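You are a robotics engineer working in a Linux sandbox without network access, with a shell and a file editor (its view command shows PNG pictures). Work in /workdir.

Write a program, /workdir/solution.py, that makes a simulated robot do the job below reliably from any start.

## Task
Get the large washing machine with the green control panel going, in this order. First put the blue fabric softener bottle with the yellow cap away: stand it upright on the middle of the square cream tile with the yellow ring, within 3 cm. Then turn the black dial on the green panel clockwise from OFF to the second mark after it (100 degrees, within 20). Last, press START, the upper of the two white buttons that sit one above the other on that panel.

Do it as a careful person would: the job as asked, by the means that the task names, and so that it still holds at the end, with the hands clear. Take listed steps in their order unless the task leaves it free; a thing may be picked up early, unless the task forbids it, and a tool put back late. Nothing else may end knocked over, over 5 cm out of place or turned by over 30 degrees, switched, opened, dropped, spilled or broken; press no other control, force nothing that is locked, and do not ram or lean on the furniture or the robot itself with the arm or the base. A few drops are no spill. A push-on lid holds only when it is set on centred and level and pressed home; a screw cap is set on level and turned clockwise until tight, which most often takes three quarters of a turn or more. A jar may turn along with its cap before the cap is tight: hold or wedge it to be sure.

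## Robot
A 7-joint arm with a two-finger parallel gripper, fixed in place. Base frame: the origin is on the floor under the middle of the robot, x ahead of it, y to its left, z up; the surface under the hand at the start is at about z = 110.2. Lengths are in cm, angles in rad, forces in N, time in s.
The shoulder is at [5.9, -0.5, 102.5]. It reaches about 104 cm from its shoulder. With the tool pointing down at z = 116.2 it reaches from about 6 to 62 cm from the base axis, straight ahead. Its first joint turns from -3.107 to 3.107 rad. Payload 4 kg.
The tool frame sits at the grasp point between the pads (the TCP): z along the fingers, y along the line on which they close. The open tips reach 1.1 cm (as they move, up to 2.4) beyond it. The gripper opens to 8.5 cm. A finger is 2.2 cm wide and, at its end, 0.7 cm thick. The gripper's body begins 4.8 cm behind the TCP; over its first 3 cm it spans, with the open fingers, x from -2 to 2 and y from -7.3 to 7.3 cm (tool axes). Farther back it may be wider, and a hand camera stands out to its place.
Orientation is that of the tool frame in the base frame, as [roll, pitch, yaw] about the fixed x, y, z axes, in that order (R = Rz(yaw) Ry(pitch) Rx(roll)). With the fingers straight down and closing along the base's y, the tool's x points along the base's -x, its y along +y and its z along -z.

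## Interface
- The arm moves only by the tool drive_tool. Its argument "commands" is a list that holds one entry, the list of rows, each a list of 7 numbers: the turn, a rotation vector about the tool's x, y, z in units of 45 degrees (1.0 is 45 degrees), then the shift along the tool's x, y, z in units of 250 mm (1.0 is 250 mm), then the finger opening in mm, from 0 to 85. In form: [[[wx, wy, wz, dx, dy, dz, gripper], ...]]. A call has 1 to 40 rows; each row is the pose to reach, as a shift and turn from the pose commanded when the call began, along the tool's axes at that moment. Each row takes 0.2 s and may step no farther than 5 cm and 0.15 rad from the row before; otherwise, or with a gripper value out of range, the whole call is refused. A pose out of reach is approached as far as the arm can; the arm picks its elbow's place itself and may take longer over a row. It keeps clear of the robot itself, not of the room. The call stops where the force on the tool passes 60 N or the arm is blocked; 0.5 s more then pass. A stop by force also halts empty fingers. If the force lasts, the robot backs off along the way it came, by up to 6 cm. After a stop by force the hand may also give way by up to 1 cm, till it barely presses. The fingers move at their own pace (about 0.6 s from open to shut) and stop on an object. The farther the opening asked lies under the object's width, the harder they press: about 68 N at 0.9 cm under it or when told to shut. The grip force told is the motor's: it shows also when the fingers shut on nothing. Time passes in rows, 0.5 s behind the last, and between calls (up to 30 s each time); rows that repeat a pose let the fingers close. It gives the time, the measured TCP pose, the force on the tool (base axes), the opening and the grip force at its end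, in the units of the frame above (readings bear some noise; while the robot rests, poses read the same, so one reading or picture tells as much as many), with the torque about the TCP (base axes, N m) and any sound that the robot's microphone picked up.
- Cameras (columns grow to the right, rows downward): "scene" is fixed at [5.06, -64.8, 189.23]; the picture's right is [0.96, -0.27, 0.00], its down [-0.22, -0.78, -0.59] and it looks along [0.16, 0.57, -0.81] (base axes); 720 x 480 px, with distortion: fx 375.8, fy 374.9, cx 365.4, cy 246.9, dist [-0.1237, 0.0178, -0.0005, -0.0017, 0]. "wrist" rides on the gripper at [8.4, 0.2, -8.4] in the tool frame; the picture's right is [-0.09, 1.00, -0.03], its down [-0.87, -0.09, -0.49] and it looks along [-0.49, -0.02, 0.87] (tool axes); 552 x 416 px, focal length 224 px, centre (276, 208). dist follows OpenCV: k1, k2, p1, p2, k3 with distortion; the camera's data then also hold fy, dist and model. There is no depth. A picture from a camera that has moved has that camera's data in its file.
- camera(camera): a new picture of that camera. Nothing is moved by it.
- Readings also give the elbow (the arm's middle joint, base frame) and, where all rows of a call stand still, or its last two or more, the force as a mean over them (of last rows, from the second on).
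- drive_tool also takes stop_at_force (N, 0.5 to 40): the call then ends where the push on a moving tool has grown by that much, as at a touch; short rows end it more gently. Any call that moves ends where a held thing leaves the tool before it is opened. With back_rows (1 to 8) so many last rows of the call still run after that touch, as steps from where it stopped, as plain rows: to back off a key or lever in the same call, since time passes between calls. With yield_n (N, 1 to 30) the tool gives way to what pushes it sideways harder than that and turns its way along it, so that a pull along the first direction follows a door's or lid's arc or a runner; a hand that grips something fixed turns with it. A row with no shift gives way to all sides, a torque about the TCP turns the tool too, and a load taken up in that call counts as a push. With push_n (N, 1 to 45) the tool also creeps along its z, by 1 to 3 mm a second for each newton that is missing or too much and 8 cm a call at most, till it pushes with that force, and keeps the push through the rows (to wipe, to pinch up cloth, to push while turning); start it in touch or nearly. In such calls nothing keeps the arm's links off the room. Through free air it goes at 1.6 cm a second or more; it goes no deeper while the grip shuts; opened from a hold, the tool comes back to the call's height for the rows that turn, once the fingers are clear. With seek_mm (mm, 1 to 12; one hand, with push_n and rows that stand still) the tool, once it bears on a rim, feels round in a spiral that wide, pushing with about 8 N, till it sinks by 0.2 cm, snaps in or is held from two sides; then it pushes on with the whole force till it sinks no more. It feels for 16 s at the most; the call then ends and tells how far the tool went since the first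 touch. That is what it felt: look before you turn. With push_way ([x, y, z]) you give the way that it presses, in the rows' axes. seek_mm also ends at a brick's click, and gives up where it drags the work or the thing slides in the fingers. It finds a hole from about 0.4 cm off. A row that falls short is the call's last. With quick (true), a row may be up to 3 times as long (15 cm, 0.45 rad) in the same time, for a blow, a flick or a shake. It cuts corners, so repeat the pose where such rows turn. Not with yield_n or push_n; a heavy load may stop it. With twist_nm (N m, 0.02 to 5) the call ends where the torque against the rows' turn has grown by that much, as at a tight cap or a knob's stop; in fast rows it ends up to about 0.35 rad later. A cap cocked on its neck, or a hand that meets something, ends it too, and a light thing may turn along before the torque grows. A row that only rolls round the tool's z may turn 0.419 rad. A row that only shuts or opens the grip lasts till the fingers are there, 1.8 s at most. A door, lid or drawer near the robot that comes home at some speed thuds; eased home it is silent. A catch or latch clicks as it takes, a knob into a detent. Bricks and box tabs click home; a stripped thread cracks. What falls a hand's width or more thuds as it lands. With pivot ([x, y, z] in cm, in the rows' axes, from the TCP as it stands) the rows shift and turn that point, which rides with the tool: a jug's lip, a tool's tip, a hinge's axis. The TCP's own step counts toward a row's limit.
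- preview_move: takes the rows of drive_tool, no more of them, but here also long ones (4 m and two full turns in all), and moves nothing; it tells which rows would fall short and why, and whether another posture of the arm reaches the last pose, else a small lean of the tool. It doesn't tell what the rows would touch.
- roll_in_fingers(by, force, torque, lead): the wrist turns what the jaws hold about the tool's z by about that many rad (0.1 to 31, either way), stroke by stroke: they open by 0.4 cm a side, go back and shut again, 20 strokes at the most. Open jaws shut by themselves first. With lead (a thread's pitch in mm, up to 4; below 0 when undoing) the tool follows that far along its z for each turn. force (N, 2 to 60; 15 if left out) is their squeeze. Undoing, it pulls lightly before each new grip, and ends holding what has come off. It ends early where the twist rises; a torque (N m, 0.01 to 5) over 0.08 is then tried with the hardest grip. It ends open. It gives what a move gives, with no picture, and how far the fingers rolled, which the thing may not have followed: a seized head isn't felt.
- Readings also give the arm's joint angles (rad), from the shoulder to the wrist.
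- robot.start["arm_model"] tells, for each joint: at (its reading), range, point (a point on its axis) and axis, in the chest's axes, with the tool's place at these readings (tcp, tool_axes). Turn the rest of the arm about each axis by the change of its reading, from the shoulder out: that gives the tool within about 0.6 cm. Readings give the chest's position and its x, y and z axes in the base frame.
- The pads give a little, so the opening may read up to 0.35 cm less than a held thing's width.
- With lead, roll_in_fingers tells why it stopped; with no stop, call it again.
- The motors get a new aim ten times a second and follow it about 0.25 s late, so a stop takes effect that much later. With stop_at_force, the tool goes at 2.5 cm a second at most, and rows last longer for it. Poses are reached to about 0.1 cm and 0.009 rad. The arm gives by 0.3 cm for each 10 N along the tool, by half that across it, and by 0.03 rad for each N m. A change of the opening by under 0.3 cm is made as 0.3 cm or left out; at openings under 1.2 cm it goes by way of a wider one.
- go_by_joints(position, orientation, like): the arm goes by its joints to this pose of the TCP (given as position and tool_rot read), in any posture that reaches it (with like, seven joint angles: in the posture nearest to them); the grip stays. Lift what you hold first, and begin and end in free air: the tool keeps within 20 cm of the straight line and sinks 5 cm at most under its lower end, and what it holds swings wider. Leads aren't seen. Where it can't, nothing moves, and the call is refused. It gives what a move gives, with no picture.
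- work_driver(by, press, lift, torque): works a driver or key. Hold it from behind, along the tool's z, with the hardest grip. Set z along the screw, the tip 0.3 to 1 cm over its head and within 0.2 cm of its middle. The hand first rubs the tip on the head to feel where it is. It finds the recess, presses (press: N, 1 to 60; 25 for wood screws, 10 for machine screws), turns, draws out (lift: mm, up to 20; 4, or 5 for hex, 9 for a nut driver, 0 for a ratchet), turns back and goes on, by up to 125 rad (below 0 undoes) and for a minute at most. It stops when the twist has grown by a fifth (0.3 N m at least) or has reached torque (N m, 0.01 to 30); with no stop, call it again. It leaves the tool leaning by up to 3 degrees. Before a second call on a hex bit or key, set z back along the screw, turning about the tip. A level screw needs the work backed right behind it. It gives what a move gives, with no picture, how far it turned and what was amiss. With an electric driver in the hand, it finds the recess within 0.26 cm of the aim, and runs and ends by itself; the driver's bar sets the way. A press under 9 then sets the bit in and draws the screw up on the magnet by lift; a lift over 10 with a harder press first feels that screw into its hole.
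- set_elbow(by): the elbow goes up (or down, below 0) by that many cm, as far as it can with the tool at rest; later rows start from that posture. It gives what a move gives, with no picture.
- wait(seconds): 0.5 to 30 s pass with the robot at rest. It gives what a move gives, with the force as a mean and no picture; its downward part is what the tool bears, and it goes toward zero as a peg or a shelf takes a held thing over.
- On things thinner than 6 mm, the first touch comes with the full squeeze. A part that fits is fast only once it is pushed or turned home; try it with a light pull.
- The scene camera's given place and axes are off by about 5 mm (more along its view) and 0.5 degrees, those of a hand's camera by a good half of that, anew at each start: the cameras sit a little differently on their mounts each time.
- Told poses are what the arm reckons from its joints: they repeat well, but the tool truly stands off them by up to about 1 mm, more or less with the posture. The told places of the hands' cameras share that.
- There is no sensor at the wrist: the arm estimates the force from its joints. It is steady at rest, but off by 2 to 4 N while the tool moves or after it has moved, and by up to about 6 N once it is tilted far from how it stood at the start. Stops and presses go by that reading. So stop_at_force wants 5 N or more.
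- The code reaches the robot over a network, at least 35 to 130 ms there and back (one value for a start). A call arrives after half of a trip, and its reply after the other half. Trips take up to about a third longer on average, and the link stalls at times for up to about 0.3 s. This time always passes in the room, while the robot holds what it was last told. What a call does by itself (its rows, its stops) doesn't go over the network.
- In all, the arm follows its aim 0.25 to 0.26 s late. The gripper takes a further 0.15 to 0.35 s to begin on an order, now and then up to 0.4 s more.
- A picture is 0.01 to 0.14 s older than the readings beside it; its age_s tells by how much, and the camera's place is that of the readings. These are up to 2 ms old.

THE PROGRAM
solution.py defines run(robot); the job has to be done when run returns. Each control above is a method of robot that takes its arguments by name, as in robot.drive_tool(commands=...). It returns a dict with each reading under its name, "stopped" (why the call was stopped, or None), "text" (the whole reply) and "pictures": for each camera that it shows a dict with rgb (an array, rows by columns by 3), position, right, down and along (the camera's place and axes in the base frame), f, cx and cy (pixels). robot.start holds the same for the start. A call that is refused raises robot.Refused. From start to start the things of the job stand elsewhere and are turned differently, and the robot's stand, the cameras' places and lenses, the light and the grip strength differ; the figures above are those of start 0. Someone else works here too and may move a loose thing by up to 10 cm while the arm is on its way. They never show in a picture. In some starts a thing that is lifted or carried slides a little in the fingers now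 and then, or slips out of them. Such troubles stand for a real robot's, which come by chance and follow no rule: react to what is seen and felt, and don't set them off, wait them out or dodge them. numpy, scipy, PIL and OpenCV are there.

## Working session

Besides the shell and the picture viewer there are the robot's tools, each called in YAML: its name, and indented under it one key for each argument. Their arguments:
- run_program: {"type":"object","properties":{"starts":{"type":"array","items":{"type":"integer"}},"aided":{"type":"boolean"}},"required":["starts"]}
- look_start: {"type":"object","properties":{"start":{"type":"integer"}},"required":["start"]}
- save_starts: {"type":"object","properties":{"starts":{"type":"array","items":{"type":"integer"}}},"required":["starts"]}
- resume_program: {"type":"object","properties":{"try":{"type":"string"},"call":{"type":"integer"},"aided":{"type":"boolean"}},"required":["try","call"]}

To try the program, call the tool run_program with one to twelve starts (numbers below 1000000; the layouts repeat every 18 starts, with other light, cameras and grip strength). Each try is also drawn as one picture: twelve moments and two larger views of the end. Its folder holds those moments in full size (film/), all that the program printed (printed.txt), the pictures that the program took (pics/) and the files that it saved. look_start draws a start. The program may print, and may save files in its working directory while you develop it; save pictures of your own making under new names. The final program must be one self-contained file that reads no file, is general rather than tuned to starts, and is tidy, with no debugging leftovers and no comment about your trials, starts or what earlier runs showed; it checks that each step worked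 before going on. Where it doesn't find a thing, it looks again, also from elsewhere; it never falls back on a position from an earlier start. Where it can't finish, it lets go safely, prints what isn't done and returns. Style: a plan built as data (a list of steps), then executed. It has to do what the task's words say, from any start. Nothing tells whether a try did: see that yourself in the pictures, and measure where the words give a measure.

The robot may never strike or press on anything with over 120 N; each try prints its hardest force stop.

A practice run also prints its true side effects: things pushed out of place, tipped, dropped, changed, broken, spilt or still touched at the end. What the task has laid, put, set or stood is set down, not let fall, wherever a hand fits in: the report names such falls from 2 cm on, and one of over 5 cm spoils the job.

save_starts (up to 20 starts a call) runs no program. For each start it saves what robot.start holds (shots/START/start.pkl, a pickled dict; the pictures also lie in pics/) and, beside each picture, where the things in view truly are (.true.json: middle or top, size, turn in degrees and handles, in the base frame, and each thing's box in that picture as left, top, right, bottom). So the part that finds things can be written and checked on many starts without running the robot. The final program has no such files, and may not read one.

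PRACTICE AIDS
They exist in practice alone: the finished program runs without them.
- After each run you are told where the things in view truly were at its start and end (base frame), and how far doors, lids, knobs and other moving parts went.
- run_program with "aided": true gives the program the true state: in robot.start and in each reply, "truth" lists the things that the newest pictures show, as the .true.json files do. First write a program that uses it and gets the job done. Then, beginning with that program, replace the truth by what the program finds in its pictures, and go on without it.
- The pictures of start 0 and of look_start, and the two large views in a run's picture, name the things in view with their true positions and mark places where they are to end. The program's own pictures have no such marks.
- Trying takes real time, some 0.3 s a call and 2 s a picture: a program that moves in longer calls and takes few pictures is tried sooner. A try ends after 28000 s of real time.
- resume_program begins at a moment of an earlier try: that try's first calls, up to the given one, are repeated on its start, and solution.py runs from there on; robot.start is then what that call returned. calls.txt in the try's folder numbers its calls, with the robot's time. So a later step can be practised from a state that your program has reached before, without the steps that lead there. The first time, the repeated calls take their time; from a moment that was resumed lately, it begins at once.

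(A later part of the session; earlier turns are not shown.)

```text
           ~~~~~~~~~~~~~~~~~~^^^^^^^^^^^^^^^^^^^^^^^^^^^^^^^^^^^^^^^^^^^^^^^^^^^^^^^^^^^^^^^^^^^^^^^^^^^^^^^^^^^^^^^^^^^^^^^^^^^
Refused: it found no way there; nothing moved

start 5: the program ran to its end; ended at 76 s after 55 calls; force stops 0; side effects: none; picture: runs/005_start5/film.png
truly, at the start (base frame, cm): fabric softener middle [65.8, 0.3, 124.3], turned -111.0 degrees; glazed wall tile middle [71.3, -27.7, 111.6], turned -175.0 degrees; large washer cycle dial middle [93.2, 20.2, 120.2], turned to 0.0 degrees (shut 0.0, open 250.0); large washer start button middle [93.4, -12.8, 120.8], slid to -0.0 (shut 0.0, open 0.3); large washer lid middle [61.0, -4.9, 110.7], turned to -0.0 degrees (shut 0.0, open 100.0); lid middle [65.8, 0.3, 136.0], turned -111.0 degrees; enamel dish middle [78.0, 13.1, 113.0], turned 143.0 degrees
truly, at the end (base frame, cm): fabric softener middle [71.2, -27.9, 125.2], turned -134.0 degrees; glazed wall tile middle [71.3, -27.7, 111.6], turned -175.0 degrees; large washer cycle dial middle [93.2, 20.2, 120.2], turned to 100.4 degrees (shut 0.0, open 250.0); large washer start button middle [93.4, -12.8, 120.8], slid to -0.0 (shut 0.0, open 0.3); large washer extra rinse button middle [91.3, -12.8, 115.1], slid to -0.0 (shut 0.0, open 0.3); large washer temperature button middle [92.1, 7.2, 115.6], slid to -0.0 (shut 0.0, open 0.3); enamel dish middle [78.0, 13.1, 113.0], turned 143.0 degrees; large washer lid middle [61.0, -4.9, 110.7], turned to -0.0 degrees (shut 0.0, open 100.0); lid middle [71.2, -27.9, 136.9], turned -134.0 degrees; hanging rag middle [95.3, -12.2, 157.0], its own corners [[99.5, -12.6, 142.4], [91.0, -9.9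, 141.8], [89.8, -11.2, 142.8], [99.1, -13.2, 141.8]], 8% lying open
truly, parts that move: large washer cycle dial turns from 0 (shut) to 250 (open) degrees: 0 at the start, 0 to 100.4 on the way, 100.4 at the end; large washer start button slides from 0 (shut) to 3 (open) mm: -0 at the start, -0 to 2.3 on the way, -0 at the end; large washer lid turns from 0 (shut) to 100 (open) degrees: -0 at the start, -0 to -0 on the way, -0 at the end; large washer temperature button slides from 0 (shut) to 3 (open) mm: -0 at the start, -0 to -0 on the way, -0 at the end; large washer extra rinse button slides from 0 (shut) to 3 (open) mm: -0 at the start, -0 to -0 on the way, -0 at the end; black cabinet right door turns from 0 (shut) to 80 (open) degrees: 0 at the start, 0 to 0 on the way, 0 at the end
 finger_force: 0.0; joint angles: [0.407, 0.756, 0.115, 0.873, 0.754, 0.442, -1.796] | None [] 2.7
move [ 87.6  20.3 122.2] | clock: 62.8; position: [87.86, 19.4, 121.99]; ft_force: [2.4, -4.3, 0.0]; moment: [0.16, 0.34, 0.82]; width: 7.0; finger_force: 0.1; joint angles: [0.459, 0.646, 0.19, 1.042, 0.787, 0.4, -1.869] | None [] 1.5
## Dafter bottle [71.2, -27.9, 125.2] -134.0 0 rel [-16.7 -47.3   3.2] tile [71.3, -27.7, 111.6] dish [78.0, 13.1, 113.0] dial 100.4
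move [ 81.1  20.5 124.6] | clock: 65.1; position: [81.08, 20.52, 124.53]; ft_force: [2.9, -2.8, 0.8]; moment: [-0.02, 0.6, 0.72]; width: 0.0; finger_force: 20.0; joint angles: [0.487, 0.483, 0.093, 1.236, 1.031, 0.461, -1.18] | None [] 2.4
move [ 83.8  -8.  124.7] | clock: 67.5; position: [83.73, -8.03, 124.64]; ft_force: [0.2, -4.8, 0.7]; moment: [0.07, 0.27, 0.85]; width: 0.0; finger_force: 21.0; joint angles: [0.215, 0.525, 0.201, 1.159, 0.955, 0.559, -1.176] | None [] 3.3
## B1 bottle [71.2, -27.9, 125.2] -134.0 0 rel [-12.5 -19.9   0.6] tile [71.3, -27.7, 111.6] dish [78.0, 13.1, 113.0] dial 100.4
move [ 87.8 -11.7 122.9] | clock: 68.6; position: [87.84, -11.6, 123.0]; ft_force: [0.6, -3.1, 1.1]; moment: [-0.01, 0.24, 0.57]; width: 0.0; finger_force: 20.4; joint angles: [0.115, 0.63, 0.171, 1.04, 0.904, 0.506, -1.105] | None [] 1.3
## B2 bottle [71.2, -27.9, 125.2] -134.0 0 rel [-16.6 -16.3   2.2] tile [71.3, -27.7, 111.6] dish [78.0, 13.1, 113.0] dial 100.4
## B2 bottle [71.2, -27.9, 125.2] -134.0 0 rel [-16.6 -16.3   2.2] tile [71.3, -27.7, 111.6] dish [78.0, 13.1, 113.0] dial 100.4
move [ 92.  -11.8 121.3] | clock: 73.6; position: [90.91, -11.84, 121.71]; ft_force: [-3.1, -4.2, -0.2]; moment: [0.03, 0.21, 0.81]; width: 0.0; finger_force: 20.0; joint angles: [0.087, 0.721, 0.143, 0.911, 0.866, 0.534, -1.054]; heard: click; stopped in row 20: the force on the tool changed by as much as was asked; the commanded pose now lies on the row's line, as far along as the tool got | stopped in row 20: the force on the tool changed by as much as was asked; the commanded pose now lies on the row's line, as far along as the tool got [] 5.8
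move [ 83.8  -8.  124.7] | clock: 75.5; position: [83.9, -8.08, 124.61]; ft_force: [0.6, -3.6, -0.9]; moment: [-0.11, 0.18, 0.64]; width: 0.0; finger_force: 20.5; joint angles: [0.222, 0.527, 0.223, 1.161, 0.937, 0.541, -1.168] | None [] 2.4
## B3 bottle [71.2, -27.9, 125.2] -134.0 0 rel [-12.7 -19.8   0.6] tile [71.3, -27.7, 111.6] dish [78.0, 13.1, 113.0] dial 100.4

start 6: the program ran to its end; ended at 72 s after 55 calls; force stops 0; side effects: none; picture: runs/005_start6/film.png
truly, at the start (base frame, cm): fabric softener middle [55.5, -10.6, 122.6], turned -103.0 degrees; glazed wall tile middle [65.1, -30.8, 109.9], turned 167.0 degrees; large washer cycle dial middle [95.3, 9.4, 118.5], turned to 0.0 degrees (shut 0.0, open 250.0); large washer start button middle [93.5, -23.6, 119.1], slid to -0.0 (shut 0.0, open 0.3); large washer lid middle [61.6, -13.7, 109.0], turned to -0.0 degrees (shut 0.0, open 100.0); lid middle [55.5, -10.6, 134.3], turned -103.0 degrees; enamel dish middle [65.0, 8.3, 111.3], turned 177.0 degrees
truly, at the end (base frame, cm): fabric softener middle [65.1, -30.7, 123.5], turned -118.0 degrees; glazed wall tile middle [65.1, -30.7, 109.9], turned 167.0 degrees; large washer cycle dial middle [95.3, 9.4, 118.5], turned to 99.0 degrees (shut 0.0, open 250.0); large washer start button middle [93.5, -23.6, 119.1], slid to -0.0 (shut 0.0, open 0.3); large washer extra rinse button middle [91.4, -23.4, 113.5], slid to -0.0 (shut 0.0, open 0.3); large washer temperature button middle [93.4, -3.5, 114.0], slid to -0.0 (shut 0.0, open 0.3); lid middle [65.1, -30.7, 135.2], turned -118.0 degrees; large washer lid middle [61.6, -13.7, 109.0], turned to -0.0 degrees (shut 0.0, open 100.0); enamel dish middle [65.0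, 8.3, 111.3], turned 177.0 degrees
truly, parts that move: large washer cycle dial turns from 0 (shut) to 250 (open) degrees: 0 at the start, 0 to 99.6 on the way, 99 at the end; large washer start button slides from 0 (shut) to 3 (open) mm: -0 at the start, -0 to 1.7 on the way, -0 at the end; large washer lid turns from 0 (shut) to 100 (open) degrees: -0 at the start, -0 to -0 on the way, -0 at the end; large washer extra rinse button slides from 0 (shut) to 3 (open) mm: -0 at the start, -0 to -0 on the way, -0 at the end; large washer temperature button slides from 0 (shut) to 3 (open) mm: -0 at the start, -0 to -0 on the way, -0 at the end; black cabinet right door turns from 0 (shut) to 80 (open) degrees: 0 at the start, 0 to 0 on the way, 0 at the end
9; finger_force: 0.1; joint angles: [0.372, 0.745, 0.374, 0.965, 0.302, 0.293, -1.487] | None [] 3.0
move [ 89.8   9.9 120.5] | clock: 59.8; position: [90.73, 9.91, 119.9]; ft_force: [0.8, 3.1, 0.5]; moment: [-0.24, 0.07, -0.69]; width: 6.99; finger_force: 0.0; joint angles: [0.424, 0.686, 0.424, 1.068, 0.312, 0.258, -1.513] | None [] 1.4
## Dafter bottle [65.1, -30.7, 123.5] -118.0 0 rel [-25.6 -40.6   3.6] tile [65.1, -30.7, 109.9] dish [65.0, 8.3, 111.3] dial 99.0
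move [ 83.2  10.6 122.9] | clock: 62.0; position: [83.2, 10.49, 123.02]; ft_force: [0.9, 2.4, 1.1]; moment: [-0.2, 0.22, -0.56]; width: 0.0; finger_force: 76.2; joint angles: [0.49, 0.483, 0.372, 1.302, 0.702, 0.271, -0.927] | None [] 2.6
move [ 84.3 -18.2 123.1] | clock: 64.2; position: [84.29, -18.19, 122.89]; ft_force: [1.9, 0.7, -0.2]; moment: [-0.19, 0.24, -0.37]; width: 0.0; finger_force: 76.8; joint angles: [0.176, 0.576, 0.449, 1.169, 0.644, 0.37, -0.965] | None [] 2.6
## B1 bottle [65.1, -30.7, 123.5] -118.0 0 rel [-19.2 -12.5   0.6] tile [65.1, -30.7, 109.9] dish [65.0, 8.3, 111.3] dial 99.0
move [ 88.  -22.2 121.3] | clock: 65.2; position: [88.1, -22.17, 121.34]; ft_force: [1.5, 0.1, 0.3]; moment: [0.02, 0.27, -0.19]; width: 0.0; finger_force: 76.2; joint angles: [0.033, 0.686, 0.344, 1.005, 0.581, 0.384, -0.859] | None [] 1.3
## B2 bottle [65.1, -30.7, 123.5] -118.0 0 rel [-23.   -8.5   2.2] tile [65.1, -30.7, 109.9] dish [65.0, 8.3, 111.3] dial 99.0
## B2 bottle [65.1, -30.7, 123.5] -118.0 0 rel [-23.   -8.5   2.2] tile [65.1, -30.7, 109.9] dish [65.0, 8.3, 111.3] dial 99.0
move [ 92.2 -22.6 119.7] | clock: 70.5; position: [91.16, -22.46, 120.08]; ft_force: [-3.4, 1.4, 1.5]; moment: [-0.06, 0.38, -0.36]; width: 0.0; finger_force: 75.9; joint angles: [-0.003, 0.778, 0.305, 0.862, 0.55, 0.431, -0.822]; heard: click; stopped in row 22: the force on the tool changed by as much as was asked; the commanded pose now lies on the row's line, as far along as the tool got | stopped in row 22: the force on the tool changed by as much as was asked; the commanded pose now lies on the row's line, as far along as the tool got [] 6.5
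move [ 84.3 -18.2 123.1] | clock: 71.9; position: [84.48, -18.17, 122.9]; ft_force: [0.6, 2.0, -1.3]; moment: [-0.44, 0.07, -0.52]; width: 0.0; finger_force: 76.1; joint angles: [0.197, 0.585, 0.485, 1.175, 0.637, 0.351, -0.976] | None [] 2.4
## B3 bottle [65.1, -30.7, 123.5] -118.0 0 rel [-19.4 -12.5   0.6] tile [65.1, -30.7, 109.9] dish [65.0, 8.3, 111.3] dial 99.0

start 7: the program crashed; ended at 1 s after 2 calls; force stops 0; side effects: none; picture: runs/005_start7/film.png
truly, at the start (base frame, cm): fabric softener middle [33.9, -44.3, 122.9], turned -157.0 degrees; glazed wall tile middle [12.4, -59.4, 110.2], turned 149.0 degrees; large washer cycle dial middle [76.4, -58.5, 118.8], turned to 0.0 degrees (shut 0.0, open 250.0); large washer start button middle [52.1, -80.8, 119.4], slid to -0.0 (shut 0.0, open 0.3); enamel dish middle [49.1, -30.5, 111.6], turned 105.0 degrees
truly, at the end (base frame, cm): fabric softener middle [33.9, -44.3, 122.9], turned -157.0 degrees; glazed wall tile middle [12.4, -59.4, 110.2], turned 149.0 degrees; large washer cycle dial middle [76.4, -58.5, 118.8], turned to 0.0 degrees (shut 0.0, open 250.0); large washer start button middle [52.1, -80.8, 119.4], slid to -0.0 (shut 0.0, open 0.3); enamel dish middle [49.1, -30.5, 111.6], turned 105.0 degrees
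truly, parts that move: large washer cycle dial turns from 0 (shut) to 250 (open) degrees: 0 at the start, 0 to 0 on the way, 0 at the end; large washer start button slides from 0 (shut) to 3 (open) mm: -0 at the start, -0 to -0 on the way, -0 at the end
move [ 37.2   2.5 122.9] | clock: 1.1; position: [37.22, 2.47, 122.9]; ft_force: [0.7, -2.1, 0.0]; moment: [0.36, 0.09, 0.04]; width: 8.51; finger_force: 0.0; joint angles: [2.03, -0.44, 1.227, 1.267, 0.454, 1.986, 2.503] | None [] 1.1
Traceback (most recent call last):
  File "solution.py", line 35, in run
    try: job(robot,a,T,upd)
         ~~~^^^^^^^^^^^^^^^
  File "solution.py", line 44, in job
    a.last=robot.go_by_joints(position=list(p),orientation=list(Rot.from_matrix(R).as_euler('xyz')),like=[h,-0.3,0,1.3,0,1.0,0])
           ~~~~~~~~~~~~~~~~~~^^^^^^^^^^^^^^^^^^^^^^^^^^^^^^^^^^^^^^^^^^^^^^^^^^^^^^^^^^^^^^^^^^^^^^^^^^^^^^^^^^^^^^^^^^^^^^^^^^^
Refused: it found no way there; nothing moved

start 9: the program crashed; ended at 1 s after 2 calls; force stops 0; side effects: none; picture: runs/005_start9/film.png
truly, at the start (base frame, cm): fabric softener middle [42.9, -62.1, 124.3], turned -158.0 degrees; glazed wall tile middle [7.3, -53.8, 111.6], turned 148.0 degrees; large washer cycle dial middle [75.7, -55.1, 120.2], turned to 0.0 degrees (shut 0.0, open 250.0); large washer start button middle [52.0, -78.1, 120.8], slid to -0.0 (shut 0.0, open 0.3); enamel dish middle [42.3, -25.3, 113.0], turned 138.0 degrees; black cabinet right door middle [77.9, -11.8, 111.8], turned to 0.0 degrees (shut 0.0, open 80.0)
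truly, at the end (base frame, cm): fabric softener middle [42.9, -62.1, 124.3], turned -158.0 degrees; glazed wall tile middle [7.3, -53.8, 111.6], turned 148.0 degrees; large washer cycle dial middle [75.7, -55.1, 120.2], turned to 0.0 degrees (shut 0.0, open 250.0); large washer start button middle [52.0, -78.1, 120.8], slid to -0.0 (shut 0.0, open 0.3); enamel dish middle [42.3, -25.3, 113.0], turned 138.0 degrees; black cabinet right door middle [77.9, -11.8, 111.8], turned to 0.0 degrees (shut 0.0, open 80.0)
truly, parts that move: large washer cycle dial turns from 0 (shut) to 250 (open) degrees: 0 at the start, 0 to 0 on the way, 0 at the end; large washer start button slides from 0 (shut) to 3 (open) mm: -0 at the start, -0 to -0 on the way, -0 at the end; black cabinet right door turns from 0 (shut) to 80 (open) degrees: 0 at the start, 0 to 0 on the way, 0 at the end
move [ 37.2   2.6 122.9] | clock: 1.2; position: [37.25, 2.52, 122.93]; ft_force: [0.0, -0.9, -0.7]; moment: [0.05, -0.04, 0.06]; width: 8.51; finger_force: 0.0; joint angles: [2.04, -0.445, 1.225, 1.265, 0.459, 1.991, 2.494] | None [] 1.1
Traceback (most recent call last):
  File "solution.py", line 35, in run
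    try: job(robot,a,T,upd)
         ~~~^^^^^^^^^^^^^^^
  File "solution.py", line 44, in job
    a.last=robot.go_by_joints(position=list(p),orientation=list(Rot.from_matrix(R).as_euler('xyz')),like=[h,-0.3,0,1.3,0,1.0,0])
           ~~~~~~~~~~~~~~~~~~^^^^^^^^^^^^^^^^^^^^^^^^^^^^^^^^^^^^^^^^^^^^^^^^^^^^^^^^^^^^^^^^^^^^^^^^^^^^^^^^^^^^^^^^^^^^^^^^^^^
Refused: it found no way there; nothing moved

start 13: the program ran to its end; ended at 74 s after 55 calls; force stops 0; side effects: none; picture: runs/005_start13/film.png
truly, at the start (base frame, cm): fabric softener middle [47.6, 33.4, 124.1], turned -23.0 degrees; glazed wall tile middle [52.9, 15.7, 111.4], turned -132.0 degrees; large washer cycle dial middle [46.0, 81.9, 120.0], turned to 0.0 degrees (shut 0.0, open 250.0); large washer start button middle [71.8, 61.3, 120.6], slid to -0.0 (shut 0.0, open 0.3)
truly, at the end (base frame, cm): fabric softener middle [52.8, 15.5, 125.0], turned -44.0 degrees; glazed wall tile middle [52.9, 15.7, 111.4], turned -132.0 degrees; large washer cycle dial middle [46.0, 81.9, 120.0], turned to 99.7 degrees (shut 0.0, open 250.0); large washer start button middle [71.8, 61.3, 120.6], slid to -0.0 (shut 0.0, open 0.3); large washer extra rinse button middle [70.5, 59.8, 115.0], slid to -0.0 (shut 0.0, open 0.3); large washer temperature button middle [55.4, 72.9, 115.5], slid to -0.0 (shut 0.0, open 0.3); large washer lid middle [45.3, 41.1, 110.5], turned to -0.0 degrees (shut 0.0, open 100.0); hanging rag middle [72.6, 63.2, 156.9], its own corners [[75.5, 66.2, 142.2], [68.0, 61.3, 141.6], [68.3, 59.6, 142.6], [75.7, 65.5, 141.6]], 8% lying open; lid middle [52.8, 15.5, 136.7], turned -44.0 degrees
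truly, parts that move: large washer cycle dial turns from 0 (shut) to 250 (open) degrees: 0 at the start, 0 to 99.9 on the way, 99.7 at the end; large washer start button slides from 0 (shut) to 3 (open) mm: -0 at the start, -0 to 3 on the way, -0 at the end; large washer lid turns from 0 (shut) to 100 (open) degrees: -0 at the start, -0 to -0 on the way, -0 at the end; large washer extra rinse button slides from 0 (shut) to 3 (open) mm: -0 at the start, -0 to -0 on the way, -0 at the end; large washer temperature button slides from 0 (shut) to 3 (open) mm: -0 at the start, -0 to -0 on the way, -0 at the end; clothespin jaw turns from 0 (shut) to 14 (open) degrees: -0 at the start, -0 to -0 on the way, -0 at the end
16, 0.35]; width: 7.04; finger_force: 0.1; joint angles: [1.407, 0.812, 0.45, 0.801, 0.22, 0.426, -1.477] | None [] 2.7
move [ 42.4  77.7 122. ] | clock: 61.7; position: [42.96, 78.46, 121.66]; ft_force: [3.0, -1.1, -1.4]; moment: [0.37, 0.11, 0.75]; width: 7.04; finger_force: 0.0; joint angles: [1.463, 0.74, 0.49, 0.922, 0.243, 0.384, -1.497] | None [] 1.4
## Dafter bottle [52.8, 15.5, 125.0] -44.0 0 rel [  9.8 -63.    3.3] tile [52.9, 15.7, 111.4] dish [17.7, 38.2, 112.8] dial 99.7
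move [ 38.1  72.7 124.4] | clock: 63.9; position: [38.04, 72.73, 124.38]; ft_force: [2.2, -1.4, -1.2]; moment: [0.39, 0.14, 0.56]; width: 0.0; finger_force: 43.3; joint angles: [1.553, 0.539, 0.435, 1.183, 0.614, 0.368, -0.901] | None [] 2.5
move [ 62.1  57.  124.6] | clock: 66.2; position: [62.21, 56.66, 124.54]; ft_force: [3.4, 0.0, -2.8]; moment: [0.21, 0.21, 0.35]; width: 0.0; finger_force: 43.6; joint angles: [1.271, 0.597, 0.555, 1.101, 0.55, 0.475, -0.929] | None [] 2.9
## B1 bottle [52.8, 15.5, 125.0] -44.0 0 rel [ -9.4 -41.2   0.5] tile [52.9, 15.7, 111.4] dish [17.7, 38.2, 112.8] dial 99.7
move [ 67.5  57.7 122.8] | clock: 67.2; position: [67.43, 57.94, 122.8]; ft_force: [2.4, -0.3, -1.0]; moment: [0.12, 0.13, 0.22]; width: 0.0; finger_force: 43.6; joint angles: [1.129, 0.696, 0.469, 0.965, 0.489, 0.45, -0.848] | None [] 1.3
## B2 bottle [52.8, 15.5, 125.0] -44.0 0 rel [-14.6 -42.4   2.2] tile [52.9, 15.7, 111.4] dish [17.7, 38.2, 112.8] dial 99.7
## B2 bottle [52.8, 15.5, 125.0] -44.0 0 rel [-14.6 -42.4   2.2] tile [52.9, 15.7, 111.4] dish [17.7, 38.2, 112.8] dial 99.7
move [ 70.2  60.9 121.2] | clock: 72.2; position: [69.59, 60.33, 121.59]; ft_force: [0.6, -2.1, -1.4]; moment: [0.15, -0.09, 0.3]; width: 0.0; finger_force: 43.8; joint angles: [1.075, 0.794, 0.422, 0.803, 0.452, 0.511, -0.81]; heard: click; stopped in row 21: the force on the tool changed by as much as was asked; the commanded pose now lies on the row's line, as far along as the tool got | stopped in row 21: the force on the tool changed by as much as was asked; the commanded pose now lies on the row's line, as far along as the tool got [] 6.3
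move [ 62.1  57.  124.6] | clock: 73.5; position: [62.2, 57.0, 124.59]; ft_force: [2.2, -1.9, -2.2]; moment: [0.27, -0.04, 0.46]; width: 0.0; finger_force: 43.4; joint angles: [1.274, 0.6, 0.56, 1.101, 0.548, 0.463, -0.929] | None [] 1.8
## B3 bottle [52.8, 15.5, 125.0] -44.0 0 rel [ -9.4 -41.5   0.4] tile [52.9, 15.7, 111.4] dish [17.7, 38.2, 112.8] dial 99.7

start 16: the program ran to its end; ended at 75 s after 55 calls; force stops 0; side effects: none; picture: runs/005_start16/film.png
truly, at the start (base frame, cm): fabric softener middle [85.0, -5.9, 123.4], turned -81.0 degrees; glazed wall tile middle [48.4, -28.1, 110.7], turned 179.0 degrees; large washer cycle dial middle [95.5, 17.4, 119.3], turned to 0.0 degrees (shut 0.0, open 250.0); large washer start button middle [94.4, -15.6, 119.9], slid to -0.0 (shut 0.0, open 0.3); enamel dish middle [47.8, 15.5, 112.1], turned 135.0 degrees; large washer lid middle [62.4, -6.3, 109.8], turned to -0.0 degrees (shut 0.0, open 100.0)
truly, at the end (base frame, cm): fabric softener middle [48.2, -28.0, 124.3], turned -111.0 degrees; glazed wall tile middle [48.4, -28.1, 110.7], turned 179.0 degrees; large washer cycle dial middle [95.5, 17.4, 119.3], turned to 99.7 degrees (shut 0.0, open 250.0); large washer start button middle [94.4, -15.6, 119.9], slid to -0.0 (shut 0.0, open 0.3); large washer extra rinse button middle [92.4, -15.4, 114.3], slid to -0.0 (shut 0.0, open 0.3); large washer temperature button middle [93.9, 4.5, 114.8], slid to -0.0 (shut 0.0, open 0.3); large washer lid middle [62.4, -6.3, 109.8], turned to -0.0 degrees (shut 0.0, open 100.0); hanging rag middle [96.4, -15.0, 156.1], its own corners [[100.6, -15.6, 141.5], [92.1, -12.5, 140.9], [91.0, -13.8, 141.9], [100.1, -16.2, 140.9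]], 8% lying open; lid middle [48.2, -28.0, 136.0], turned -111.0 degrees
truly, parts that move: large washer cycle dial turns from 0 (shut) to 250 (open) degrees: 0 at the start, 0 to 99.7 on the way, 99.7 at the end; large washer start button slides from 0 (shut) to 3 (open) mm: -0 at the start, -0 to 2.3 on the way, -0 at the end; large washer lid turns from 0 (shut) to 100 (open) degrees: -0 at the start, -0 to -0 on the way, -0 at the end; large washer extra rinse button slides from 0 (shut) to 3 (open) mm: -0 at the start, -0 to -0 on the way, -0 at the end; large washer temperature button slides from 0 (shut) to 3 (open) mm: -0 at the start, -0 to -0 on the way, -0 at the end; clothespin jaw turns from 0 (shut) to 14 (open) degrees: -0 at the start, -0 to -0 on the way, -0 at the end; clothespin jaw turns from 0 (shut) to 14 (open) degrees: -0 at the start, -0 to -0 on the way, -0 at the end; black cabinet right door turns from 0 (shut) to 80 (open) degrees: 0 at the start, 0 to 0 on the way, 0 at the end
 angles: [0.201, 0.827, -0.337, 0.796, 1.203, 0.59, -1.958] | None [] 3.1
move [ 90.   17.8 121.3] | clock: 63.3; position: [90.69, 17.85, 121.02]; ft_force: [0.9, -2.9, -0.9]; moment: [-0.03, -0.15, 0.47]; width: 7.0; finger_force: 0.0; joint angles: [0.209, 0.74, -0.307, 0.925, 1.225, 0.572, -2.025] | None [] 1.4
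## Dafter bottle [48.2, -28.0, 124.3] -111.0 0 rel [-42.5 -45.8   3.3] tile [48.4, -28.1, 110.7] dish [47.8, 15.5, 112.1] dial 99.7
move [ 83.5  18.2 123.7] | clock: 65.5; position: [83.46, 18.32, 123.72]; ft_force: [0.5, -1.3, -1.3]; moment: [-0.05, -0.19, 0.13]; width: 0.0; finger_force: 51.5; joint angles: [0.192, 0.562, -0.372, 1.171, 1.349, 0.621, -1.297] | None [] 2.5
move [ 85.1 -10.4 123.8] | clock: 67.7; position: [85.11, -10.57, 123.72]; ft_force: [-0.2, -2.5, -1.0]; moment: [-0.09, -0.24, 0.28]; width: 0.0; finger_force: 52.1; joint angles: [-0.049, 0.583, -0.223, 1.103, 1.26, 0.693, -1.299] | None [] 2.7
## B1 bottle [48.2, -28.0, 124.3] -111.0 0 rel [-36.9 -17.4   0.6] tile [48.4, -28.1, 110.7] dish [47.8, 15.5, 112.1] dial 99.7
move [ 88.9 -14.2 122. ] | clock: 68.7; position: [88.95, -14.17, 121.97]; ft_force: [-0.5, -1.2, -0.8]; moment: [-0.17, -0.34, 0.06]; width: 0.0; finger_force: 52.2; joint angles: [-0.113, 0.689, -0.25, 0.979, 1.248, 0.644, -1.227] | None [] 1.3
## B2 bottle [48.2, -28.0, 124.3] -111.0 0 rel [-40.8 -13.8   2.3] tile [48.4, -28.1, 110.7] dish [47.8, 15.5, 112.1] dial 99.7
## B2 bottle [48.2, -28.0, 124.3] -111.0 0 rel [-40.8 -13.8   2.3] tile [48.4, -28.1, 110.7] dish [47.8, 15.5, 112.1] dial 99.7
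move [ 93.2 -14.5 120.4] | clock: 73.7; position: [92.19, -14.43, 120.81]; ft_force: [-3.6, -1.6, -0.8]; moment: [-0.1, -0.15, 0.2]; width: 0.0; finger_force: 52.1; joint angles: [-0.099, 0.794, -0.258, 0.82, 1.211, 0.674, -1.14]; heard: click; stopped in row 22: the force on the tool changed by as much as was asked; the commanded pose now lies on the row's line, as far along as the tool got | stopped in row 22: the force on the tool changed by as much as was asked; the commanded pose now lies on the row's line, as far along as the tool got [] 6.4
move [ 85.1 -10.4 123.8] | clock: 75.0; position: [85.22, -10.41, 123.63]; ft_force: [-0.7, -2.5, -1.2]; moment: [0.0, -0.17, 0.35]; width: 0.0; finger_force: 52.4; joint angles: [-0.033, 0.583, -0.197, 1.114, 1.271, 0.679, -1.321] | None [] 1.9
## B3 bottle [48.2, -28.0, 124.3] -111.0 0 rel [-37.  -17.6   0.7] tile [48.4, -28.1, 110.7] dish [47.8, 15.5, 112.1] dial 99.7

start 22: the program ran to its end; ended at 83 s after 55 calls; force stops 0; side effects: none; picture: runs/005_start22/film.png
truly, at the start (base frame, cm): fabric softener middle [57.5, 53.6, 124.2], turned -35.0 degrees; glazed wall tile middle [56.9, 14.3, 111.5], turned -121.0 degrees; large washer cycle dial middle [53.9, 78.0, 120.0], turned to 0.0 degrees (shut 0.0, open 250.0); large washer start button middle [76.8, 54.1, 120.7], slid to -0.0 (shut 0.0, open 0.3)
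truly, at the end (base frame, cm): fabric softener middle [56.7, 14.4, 125.1], turned -64.0 degrees; glazed wall tile middle [57.0, 14.3, 111.5], turned -121.0 degrees; large washer cycle dial middle [53.9, 78.0, 120.0], turned to 100.7 degrees (shut 0.0, open 250.0); large washer start button middle [76.8, 54.1, 120.7], slid to -0.0 (shut 0.0, open 0.3); large washer extra rinse button middle [75.2, 52.8, 115.0], slid to -0.0 (shut 0.0, open 0.3); large washer temperature button middle [62.0, 67.8, 115.5], slid to -0.0 (shut 0.0, open 0.3); large washer lid middle [47.8, 37.7, 110.6], turned to -0.0 degrees (shut 0.0, open 100.0); enamel dish middle [34.2, 49.8, 112.8], turned -121.0 degrees; hanging rag middle [77.8, 55.9, 156.9], its own corners [[81.1, 58.5, 142.3], [73.0, 54.6, 141.7], [73.1, 52.9, 142.7], [81.1, 57.8, 141.7]], 8% lying open; lid middle [56.7, 14.4, 136.8], turned -64.0 degrees
truly, parts that move: large washer cycle dial turns from 0 (shut) to 250 (open) degrees: 0 at the start, 0 to 100.7 on the way, 100.7 at the end; large washer start button slides from 0 (shut) to 3 (open) mm: -0 at the start, -0 to 1.2 on the way, -0 at the end; large washer lid turns from 0 (shut) to 100 (open) degrees: -0 at the start, -0 to -0 on the way, -0 at the end; large washer temperature button slides from 0 (shut) to 3 (open) mm: -0 at the start, -0 to -0 on the way, -0 at the end; large washer extra rinse button slides from 0 (shut) to 3 (open) mm: -0 at the start, -0 to -0 on the way, -0 at the end; clothespin jaw turns from 0 (shut) to 14 (open) degrees: -0 at the start, -0 to -0 on the way, -0 at the end; clothespin jaw turns from 0 (shut) to 14 (open) degrees: -0 at the start, -0 to -0 on the way, -0 at the end; clothespin jaw turns from 0 (shut) to 14 (open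) degrees: -0 at the start, -0 to -0 on the way, -0 at the end
34, 0.23]; width: 7.0; finger_force: 0.1; joint angles: [1.227, 0.833, 0.209, 0.726, 0.583, 0.508, -1.684] | None [] 2.0
move [ 49.8  74.3 122.1] | clock: 70.0; position: [49.99, 74.58, 121.88]; ft_force: [1.8, 0.8, 1.0]; moment: [-0.04, 0.21, 0.2]; width: 7.0; finger_force: 0.0; joint angles: [1.297, 0.733, 0.276, 0.892, 0.62, 0.463, -1.761] | None [] 1.6
## Dafter bottle [56.7, 14.4, 125.1] -64.0 0 rel [  6.7 -60.2   3.2] tile [57.0, 14.3, 111.5] dish [34.2, 49.8, 112.8] dial 100.7
move [ 44.9  69.9 124.5] | clock: 72.5; position: [44.87, 69.89, 124.53]; ft_force: [0.6, 0.4, 1.4]; moment: [0.0, 0.32, 0.04]; width: 0.0; finger_force: 40.3; joint angles: [1.349, 0.552, 0.202, 1.131, 0.904, 0.485, -1.114] | None [] 2.8
move [ 66.6  51.  124.6] | clock: 74.7; position: [66.59, 50.99, 124.58]; ft_force: [0.3, 0.0, 2.6]; moment: [0.12, 0.35, 0.06]; width: 0.0; finger_force: 39.6; joint angles: [1.091, 0.572, 0.337, 1.101, 0.843, 0.565, -1.133] | None [] 3.2
## B1 bottle [56.7, 14.4, 125.1] -64.0 0 rel [ -9.9 -36.6   0.5] tile [57.0, 14.3, 111.5] dish [34.2, 49.8, 112.8] dial 100.7
move [ 72.   51.1 122.8] | clock: 76.0; position: [71.98, 51.14, 122.86]; ft_force: [2.8, 0.2, 3.2]; moment: [-0.04, 0.5, 0.1]; width: 0.0; finger_force: 39.9; joint angles: [0.974, 0.672, 0.283, 0.974, 0.778, 0.536, -1.047] | None [] 1.6
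## B2 bottle [56.7, 14.4, 125.1] -64.0 0 rel [-15.3 -36.7   2.2] tile [57.0, 14.3, 111.5] dish [34.2, 49.8, 112.8] dial 100.7
## B2 bottle [56.7, 14.4, 125.1] -64.0 0 rel [-15.3 -36.7   2.2] tile [57.0, 14.3, 111.5] dish [34.2, 49.8, 112.8] dial 100.7
move [ 75.1  53.9 121.2] | clock: 81.4; position: [74.39, 53.27, 121.69]; ft_force: [-0.7, -2.7, 4.0]; moment: [-0.1, 0.58, 0.32]; width: 0.0; finger_force: 40.0; joint angles: [0.932, 0.77, 0.244, 0.822, 0.738, 0.578, -0.991]; heard: click; stopped in row 23: the force on the tool changed by as much as was asked; the commanded pose now lies on the row's line, as far along as the tool got | stopped in row 23: the force on the tool changed by as much as was asked; the commanded pose now lies on the row's line, as far along as the tool got [] 6.9
move [ 66.6  51.  124.6] | clock: 82.7; position: [66.75, 51.08, 124.37]; ft_force: [2.4, 0.2, 2.1]; moment: [0.06, 0.52, 0.22]; width: 0.0; finger_force: 39.3; joint angles: [1.091, 0.576, 0.344, 1.1, 0.826, 0.557, -1.124] | None [] 2.5
## B3 bottle [56.7, 14.4, 125.1] -64.0 0 rel [-10.  -36.7   0.7] tile [57.0, 14.3, 111.5] dish [34.2, 49.8, 112.8] dial 100.7

start 29: the program ran to its end; ended at 73 s after 55 calls; force stops 0; side effects: none; picture: runs/005_start29/film.png
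truly, at the start (base frame, cm): fabric softener middle [64.9, 1.0, 123.1], turned -103.0 degrees; glazed wall tile middle [69.4, -21.3, 110.4], turned -170.0 degrees; large washer cycle dial middle [94.6, 23.1, 118.9], turned to 0.0 degrees (shut 0.0, open 250.0); large washer start button middle [96.5, -9.8, 119.6], slid to -0.0 (shut 0.0, open 0.3); large washer lid middle [63.8, -3.6, 109.5], turned to -0.0 degrees (shut 0.0, open 100.0); lid middle [64.9, 1.0, 134.8], turned -103.0 degrees; enamel dish middle [66.8, 21.4, 111.7], turned 168.0 degrees
truly, at the end (base frame, cm): fabric softener middle [69.4, -21.5, 124.0], turned -123.0 degrees; glazed wall tile middle [69.3, -21.3, 110.4], turned -170.0 degrees; large washer cycle dial middle [94.6, 23.1, 118.9], turned to 100.5 degrees (shut 0.0, open 250.0); large washer start button middle [96.5, -9.8, 119.6], slid to -0.0 (shut 0.0, open 0.3); large washer extra rinse button middle [94.5, -9.9, 113.9], slid to -0.0 (shut 0.0, open 0.3); large washer temperature button middle [94.2, 10.1, 114.4], slid to -0.0 (shut 0.0, open 0.3); large washer lid middle [63.8, -3.6, 109.5], turned to -0.0 degrees (shut 0.0, open 100.0); lid middle [69.4, -21.5, 135.7], turned -123.0 degrees; hanging rag middle [98.4, -9.1, 155.8], its own corners [[102.6, -9.3, 141.2], [94.0, -7.0, 140.6], [92.9, -8.4, 141.6], [102.2, -9.9, 140.6]], 8% lying open; enamel dish middle [66.8, 21.4, 111.7], turned 168.0 degrees
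truly, parts that move: large washer cycle dial turns from 0 (shut) to 250 (open) degrees: 0 at the start, 0 to 100.7 on the way, 100.5 at the end; large washer start button slides from 0 (shut) to 3 (open) mm: -0 at the start, -0 to 2.7 on the way, -0 at the end; large washer lid turns from 0 (shut) to 100 (open) degrees: -0 at the start, -0 to -0 on the way, -0 at the end; large washer temperature button slides from 0 (shut) to 3 (open) mm: -0 at the start, -0 to -0 on the way, -0 at the end; large washer extra rinse button slides from 0 (shut) to 3 (open) mm: -0 at the start, -0 to -0 on the way, -0 at the end; black cabinet right door turns from 0 (shut) to 80 (open) degrees: 0 at the start, 0 to 0 on the way, 0 at the end
7.05; finger_force: 0.0; joint angles: [0.433, 0.806, 0.164, 0.805, 0.593, 0.433, -1.66] | None [] 3.2
move [ 89.1  23.1 121. ] | clock: 60.9; position: [90.0, 23.06, 120.86]; ft_force: [0.1, 0.0, 1.4]; moment: [0.17, 0.02, 0.05]; width: 7.05; finger_force: 0.0; joint angles: [0.483, 0.728, 0.225, 0.93, 0.62, 0.387, -1.719] | None [] 1.3
## Dafter bottle [69.4, -21.5, 124.0] -123.0 0 rel [-20.6 -44.6   3.1] tile [69.3, -21.3, 110.4] dish [66.8, 21.4, 111.7] dial 100.5
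move [ 82.5  22.9 123.4] | clock: 63.2; position: [82.52, 22.89, 123.48]; ft_force: [-0.9, 0.1, 0.8]; moment: [0.27, -0.1, 0.12]; width: 0.0; finger_force: 49.8; joint angles: [0.522, 0.531, 0.155, 1.19, 0.916, 0.401, -1.082] | None [] 2.4
move [ 86.8  -5.5 123.5] | clock: 65.3; position: [87.04, -5.44, 123.4]; ft_force: [-0.8, -1.1, 2.6]; moment: [0.41, 0.05, 0.41]; width: 0.0; finger_force: 50.6; joint angles: [0.244, 0.599, 0.257, 1.082, 0.841, 0.499, -1.089] | None [] 3.0
## B1 bottle [69.4, -21.5, 124.0] -123.0 0 rel [-17.6 -16.1   0.6] tile [69.3, -21.3, 110.4] dish [66.8, 21.4, 111.7] dial 100.5
move [ 90.9  -9.  121.7] | clock: 66.6; position: [90.83, -9.11, 121.69]; ft_force: [-0.1, -0.5, 2.1]; moment: [0.38, 0.0, 0.24]; width: 0.0; finger_force: 50.2; joint angles: [0.143, 0.7, 0.213, 0.955, 0.791, 0.475, -1.009] | None [] 1.4
## B2 bottle [69.4, -21.5, 124.0] -123.0 0 rel [-21.4 -12.4   2.3] tile [69.3, -21.3, 110.4] dish [66.8, 21.4, 111.7] dial 100.5
## B2 bottle [69.4, -21.5, 124.0] -123.0 0 rel [-21.4 -12.4   2.3] tile [69.3, -21.3, 110.4] dish [66.8, 21.4, 111.7] dial 100.5
move [ 95.2  -8.9 120.1] | clock: 71.9; position: [94.26, -8.83, 120.59]; ft_force: [-1.9, -0.1, 3.3]; moment: [0.12, -0.15, 0.1]; width: 0.0; finger_force: 49.7; joint angles: [0.108, 0.81, 0.161, 0.771, 0.74, 0.545, -0.935]; heard: click; stopped in row 23: the force on the tool changed by as much as was asked; the commanded pose now lies on the row's line, as far along as the tool got | stopped in row 23: the force on the tool changed by as much as was asked; the commanded pose now lies on the row's line, as far along as the tool got [] 6.6
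move [ 86.8  -5.5 123.5] | clock: 73.1; position: [86.89, -5.52, 123.12]; ft_force: [0.3, 0.5, 1.4]; moment: [0.14, -0.12, 0.12]; width: 0.0; finger_force: 49.1; joint angles: [0.265, 0.599, 0.291, 1.096, 0.833, 0.489, -1.096] | None [] 2.3
## B3 bottle [69.4, -21.5, 124.0] -123.0 0 rel [-17.5 -16.    0.9] tile [69.3, -21.3, 110.4] dish [66.8, 21.4, 111.7] dial 100.5

start 33: the program ran to its end; ended at 73 s after 55 calls; force stops 0; side effects: none; picture: runs/005_start33/film.png
truly, at the start (base frame, cm): fabric softener middle [79.3, -24.3, 122.6], turned -79.0 degrees; glazed wall tile middle [57.3, -33.2, 109.9], turned 157.0 degrees; large washer cycle dial middle [94.5, 13.6, 118.5], turned to 0.0 degrees (shut 0.0, open 250.0); large washer lid middle [61.3, -10.1, 109.0], turned to -0.0 degrees (shut 0.0, open 100.0); enamel dish middle [66.2, 4.1, 111.3], turned -143.0 degrees
truly, at the end (base frame, cm): fabric softener middle [57.4, -33.2, 123.5], turned -94.0 degrees; glazed wall tile middle [57.3, -33.2, 109.9], turned 157.0 degrees; large washer cycle dial middle [94.5, 13.6, 118.5], turned to 100.1 degrees (shut 0.0, open 250.0); large washer start button middle [93.4, -19.4, 119.1], slid to -0.0 (shut 0.0, open 0.3); large washer extra rinse button middle [91.3, -19.3, 113.5], slid to -0.0 (shut 0.0, open 0.3); large washer temperature button middle [92.9, 0.7, 113.9], slid to -0.0 (shut 0.0, open 0.3); large washer lid middle [61.3, -10.1, 109.0], turned to -0.0 degrees (shut 0.0, open 100.0); enamel dish middle [66.2, 4.1, 111.3], turned -143.0 degrees; hanging rag middle [95.3, -18.9, 155.3], its own corners [[99.5, -19.5, 140.7], [91.1, -16.3, 140.1], [89.9, -17.7, 141.1], [99.0, -20.0, 140.1]], 8% lying open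; lid middle [57.4, -33.2, 135.2], turned -94.0 degrees
truly, parts that move: large washer cycle dial turns from 0 (shut) to 250 (open) degrees: 0 at the start, 0 to 100.4 on the way, 100.1 at the end; large washer lid turns from 0 (shut) to 100 (open) degrees: -0 at the start, -0 to -0 on the way, -0 at the end; large washer start button slides from 0 (shut) to 3 (open) mm: -0 at the start, -0 to 3 on the way, -0 at the end; large washer temperature button slides from 0 (shut) to 3 (open) mm: -0 at the start, -0 to -0 on the way, -0 at the end; large washer extra rinse button slides from 0 (shut) to 3 (open) mm: -0 at the start, -0 to -0 on the way, -0 at the end; black cabinet right door turns from 0 (shut) to 80 (open) degrees: 0 at the start, 0 to 0 on the way, 0 at the end
1; joint angles: [0.243, 0.745, -0.056, 0.944, 0.997, 0.421, -1.936] | None [] 2.9
move [ 89.   14.  120.5] | clock: 60.7; position: [89.72, 14.05, 120.07]; ft_force: [-2.5, 2.3, -1.0]; moment: [-0.14, -0.26, -0.22]; width: 7.08; finger_force: 0.0; joint angles: [0.288, 0.667, 0.002, 1.061, 1.028, 0.396, -2.014] | None [] 1.2
## Dafter bottle [57.4, -33.2, 123.5] -94.0 0 rel [-32.3 -47.2   3.4] tile [57.3, -33.2, 109.9] dish [66.2, 4.1, 111.3] dial 100.1
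move [ 82.5  14.5 122.9] | clock: 63.6; position: [82.58, 14.55, 122.84]; ft_force: [-1.6, 1.0, -2.0]; moment: [-0.04, -0.42, -0.04]; width: 0.0; finger_force: 30.8; joint angles: [0.281, 0.489, -0.087, 1.281, 1.204, 0.45, -1.285] | None [] 3.2
move [ 84.1 -14.2 123. ] | clock: 65.9; position: [83.95, -14.32, 122.98]; ft_force: [-1.7, 0.4, -2.7]; moment: [-0.18, -0.4, 0.17]; width: 0.0; finger_force: 30.7; joint angles: [0.026, 0.541, 0.045, 1.189, 1.122, 0.524, -1.278] | None [] 2.8
## B1 bottle [57.4, -33.2, 123.5] -94.0 0 rel [-26.6 -18.9   0.5] tile [57.3, -33.2, 109.9] dish [66.2, 4.1, 111.3] dial 100.1
move [ 87.8 -18.1 121.2] | clock: 67.0; position: [87.93, -18.04, 121.11]; ft_force: [-2.4, 0.6, -2.3]; moment: [-0.2, -0.25, 0.18]; width: 0.0; finger_force: 30.2; joint angles: [-0.072, 0.656, -0.019, 1.044, 1.086, 0.504, -1.187] | None [] 1.4
## B2 bottle [57.4, -33.2, 123.5] -94.0 0 rel [-30.5 -15.2   2.4] tile [57.3, -33.2, 109.9] dish [66.2, 4.1, 111.3] dial 100.1
## B2 bottle [57.4, -33.2, 123.5] -94.0 0 rel [-30.5 -15.2   2.4] tile [57.3, -33.2, 109.9] dish [66.2, 4.1, 111.3] dial 100.1
move [ 92.1 -18.4 119.6] | clock: 72.1; position: [91.21, -18.26, 119.99]; ft_force: [-5.8, 2.1, -1.2]; moment: [0.0, -0.36, 0.06]; width: 0.0; finger_force: 30.3; joint angles: [-0.084, 0.757, -0.051, 0.894, 1.037, 0.539, -1.108]; heard: click; stopped in row 22: the force on the tool changed by as much as was asked; the commanded pose now lies on the row's line, as far along as the tool got | stopped in row 22: the force on the tool changed by as much as was asked; the commanded pose now lies on the row's line, as far along as the tool got [] 6.6
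move [ 84.1 -14.2 123. ] | clock: 73.2; position: [84.21, -14.24, 122.82]; ft_force: [-2.3, 1.6, -1.8]; moment: [-0.13, -0.28, 0.06]; width: 0.0; finger_force: 30.3; joint angles: [0.033, 0.55, 0.049, 1.18, 1.127, 0.532, -1.285] | None [] 1.6
## B3 bottle [57.4, -33.2, 123.5] -94.0 0 rel [-26.8 -19.    0.7] tile [57.3, -33.2, 109.9] dish [66.2, 4.1, 111.3] dial 100.1
```

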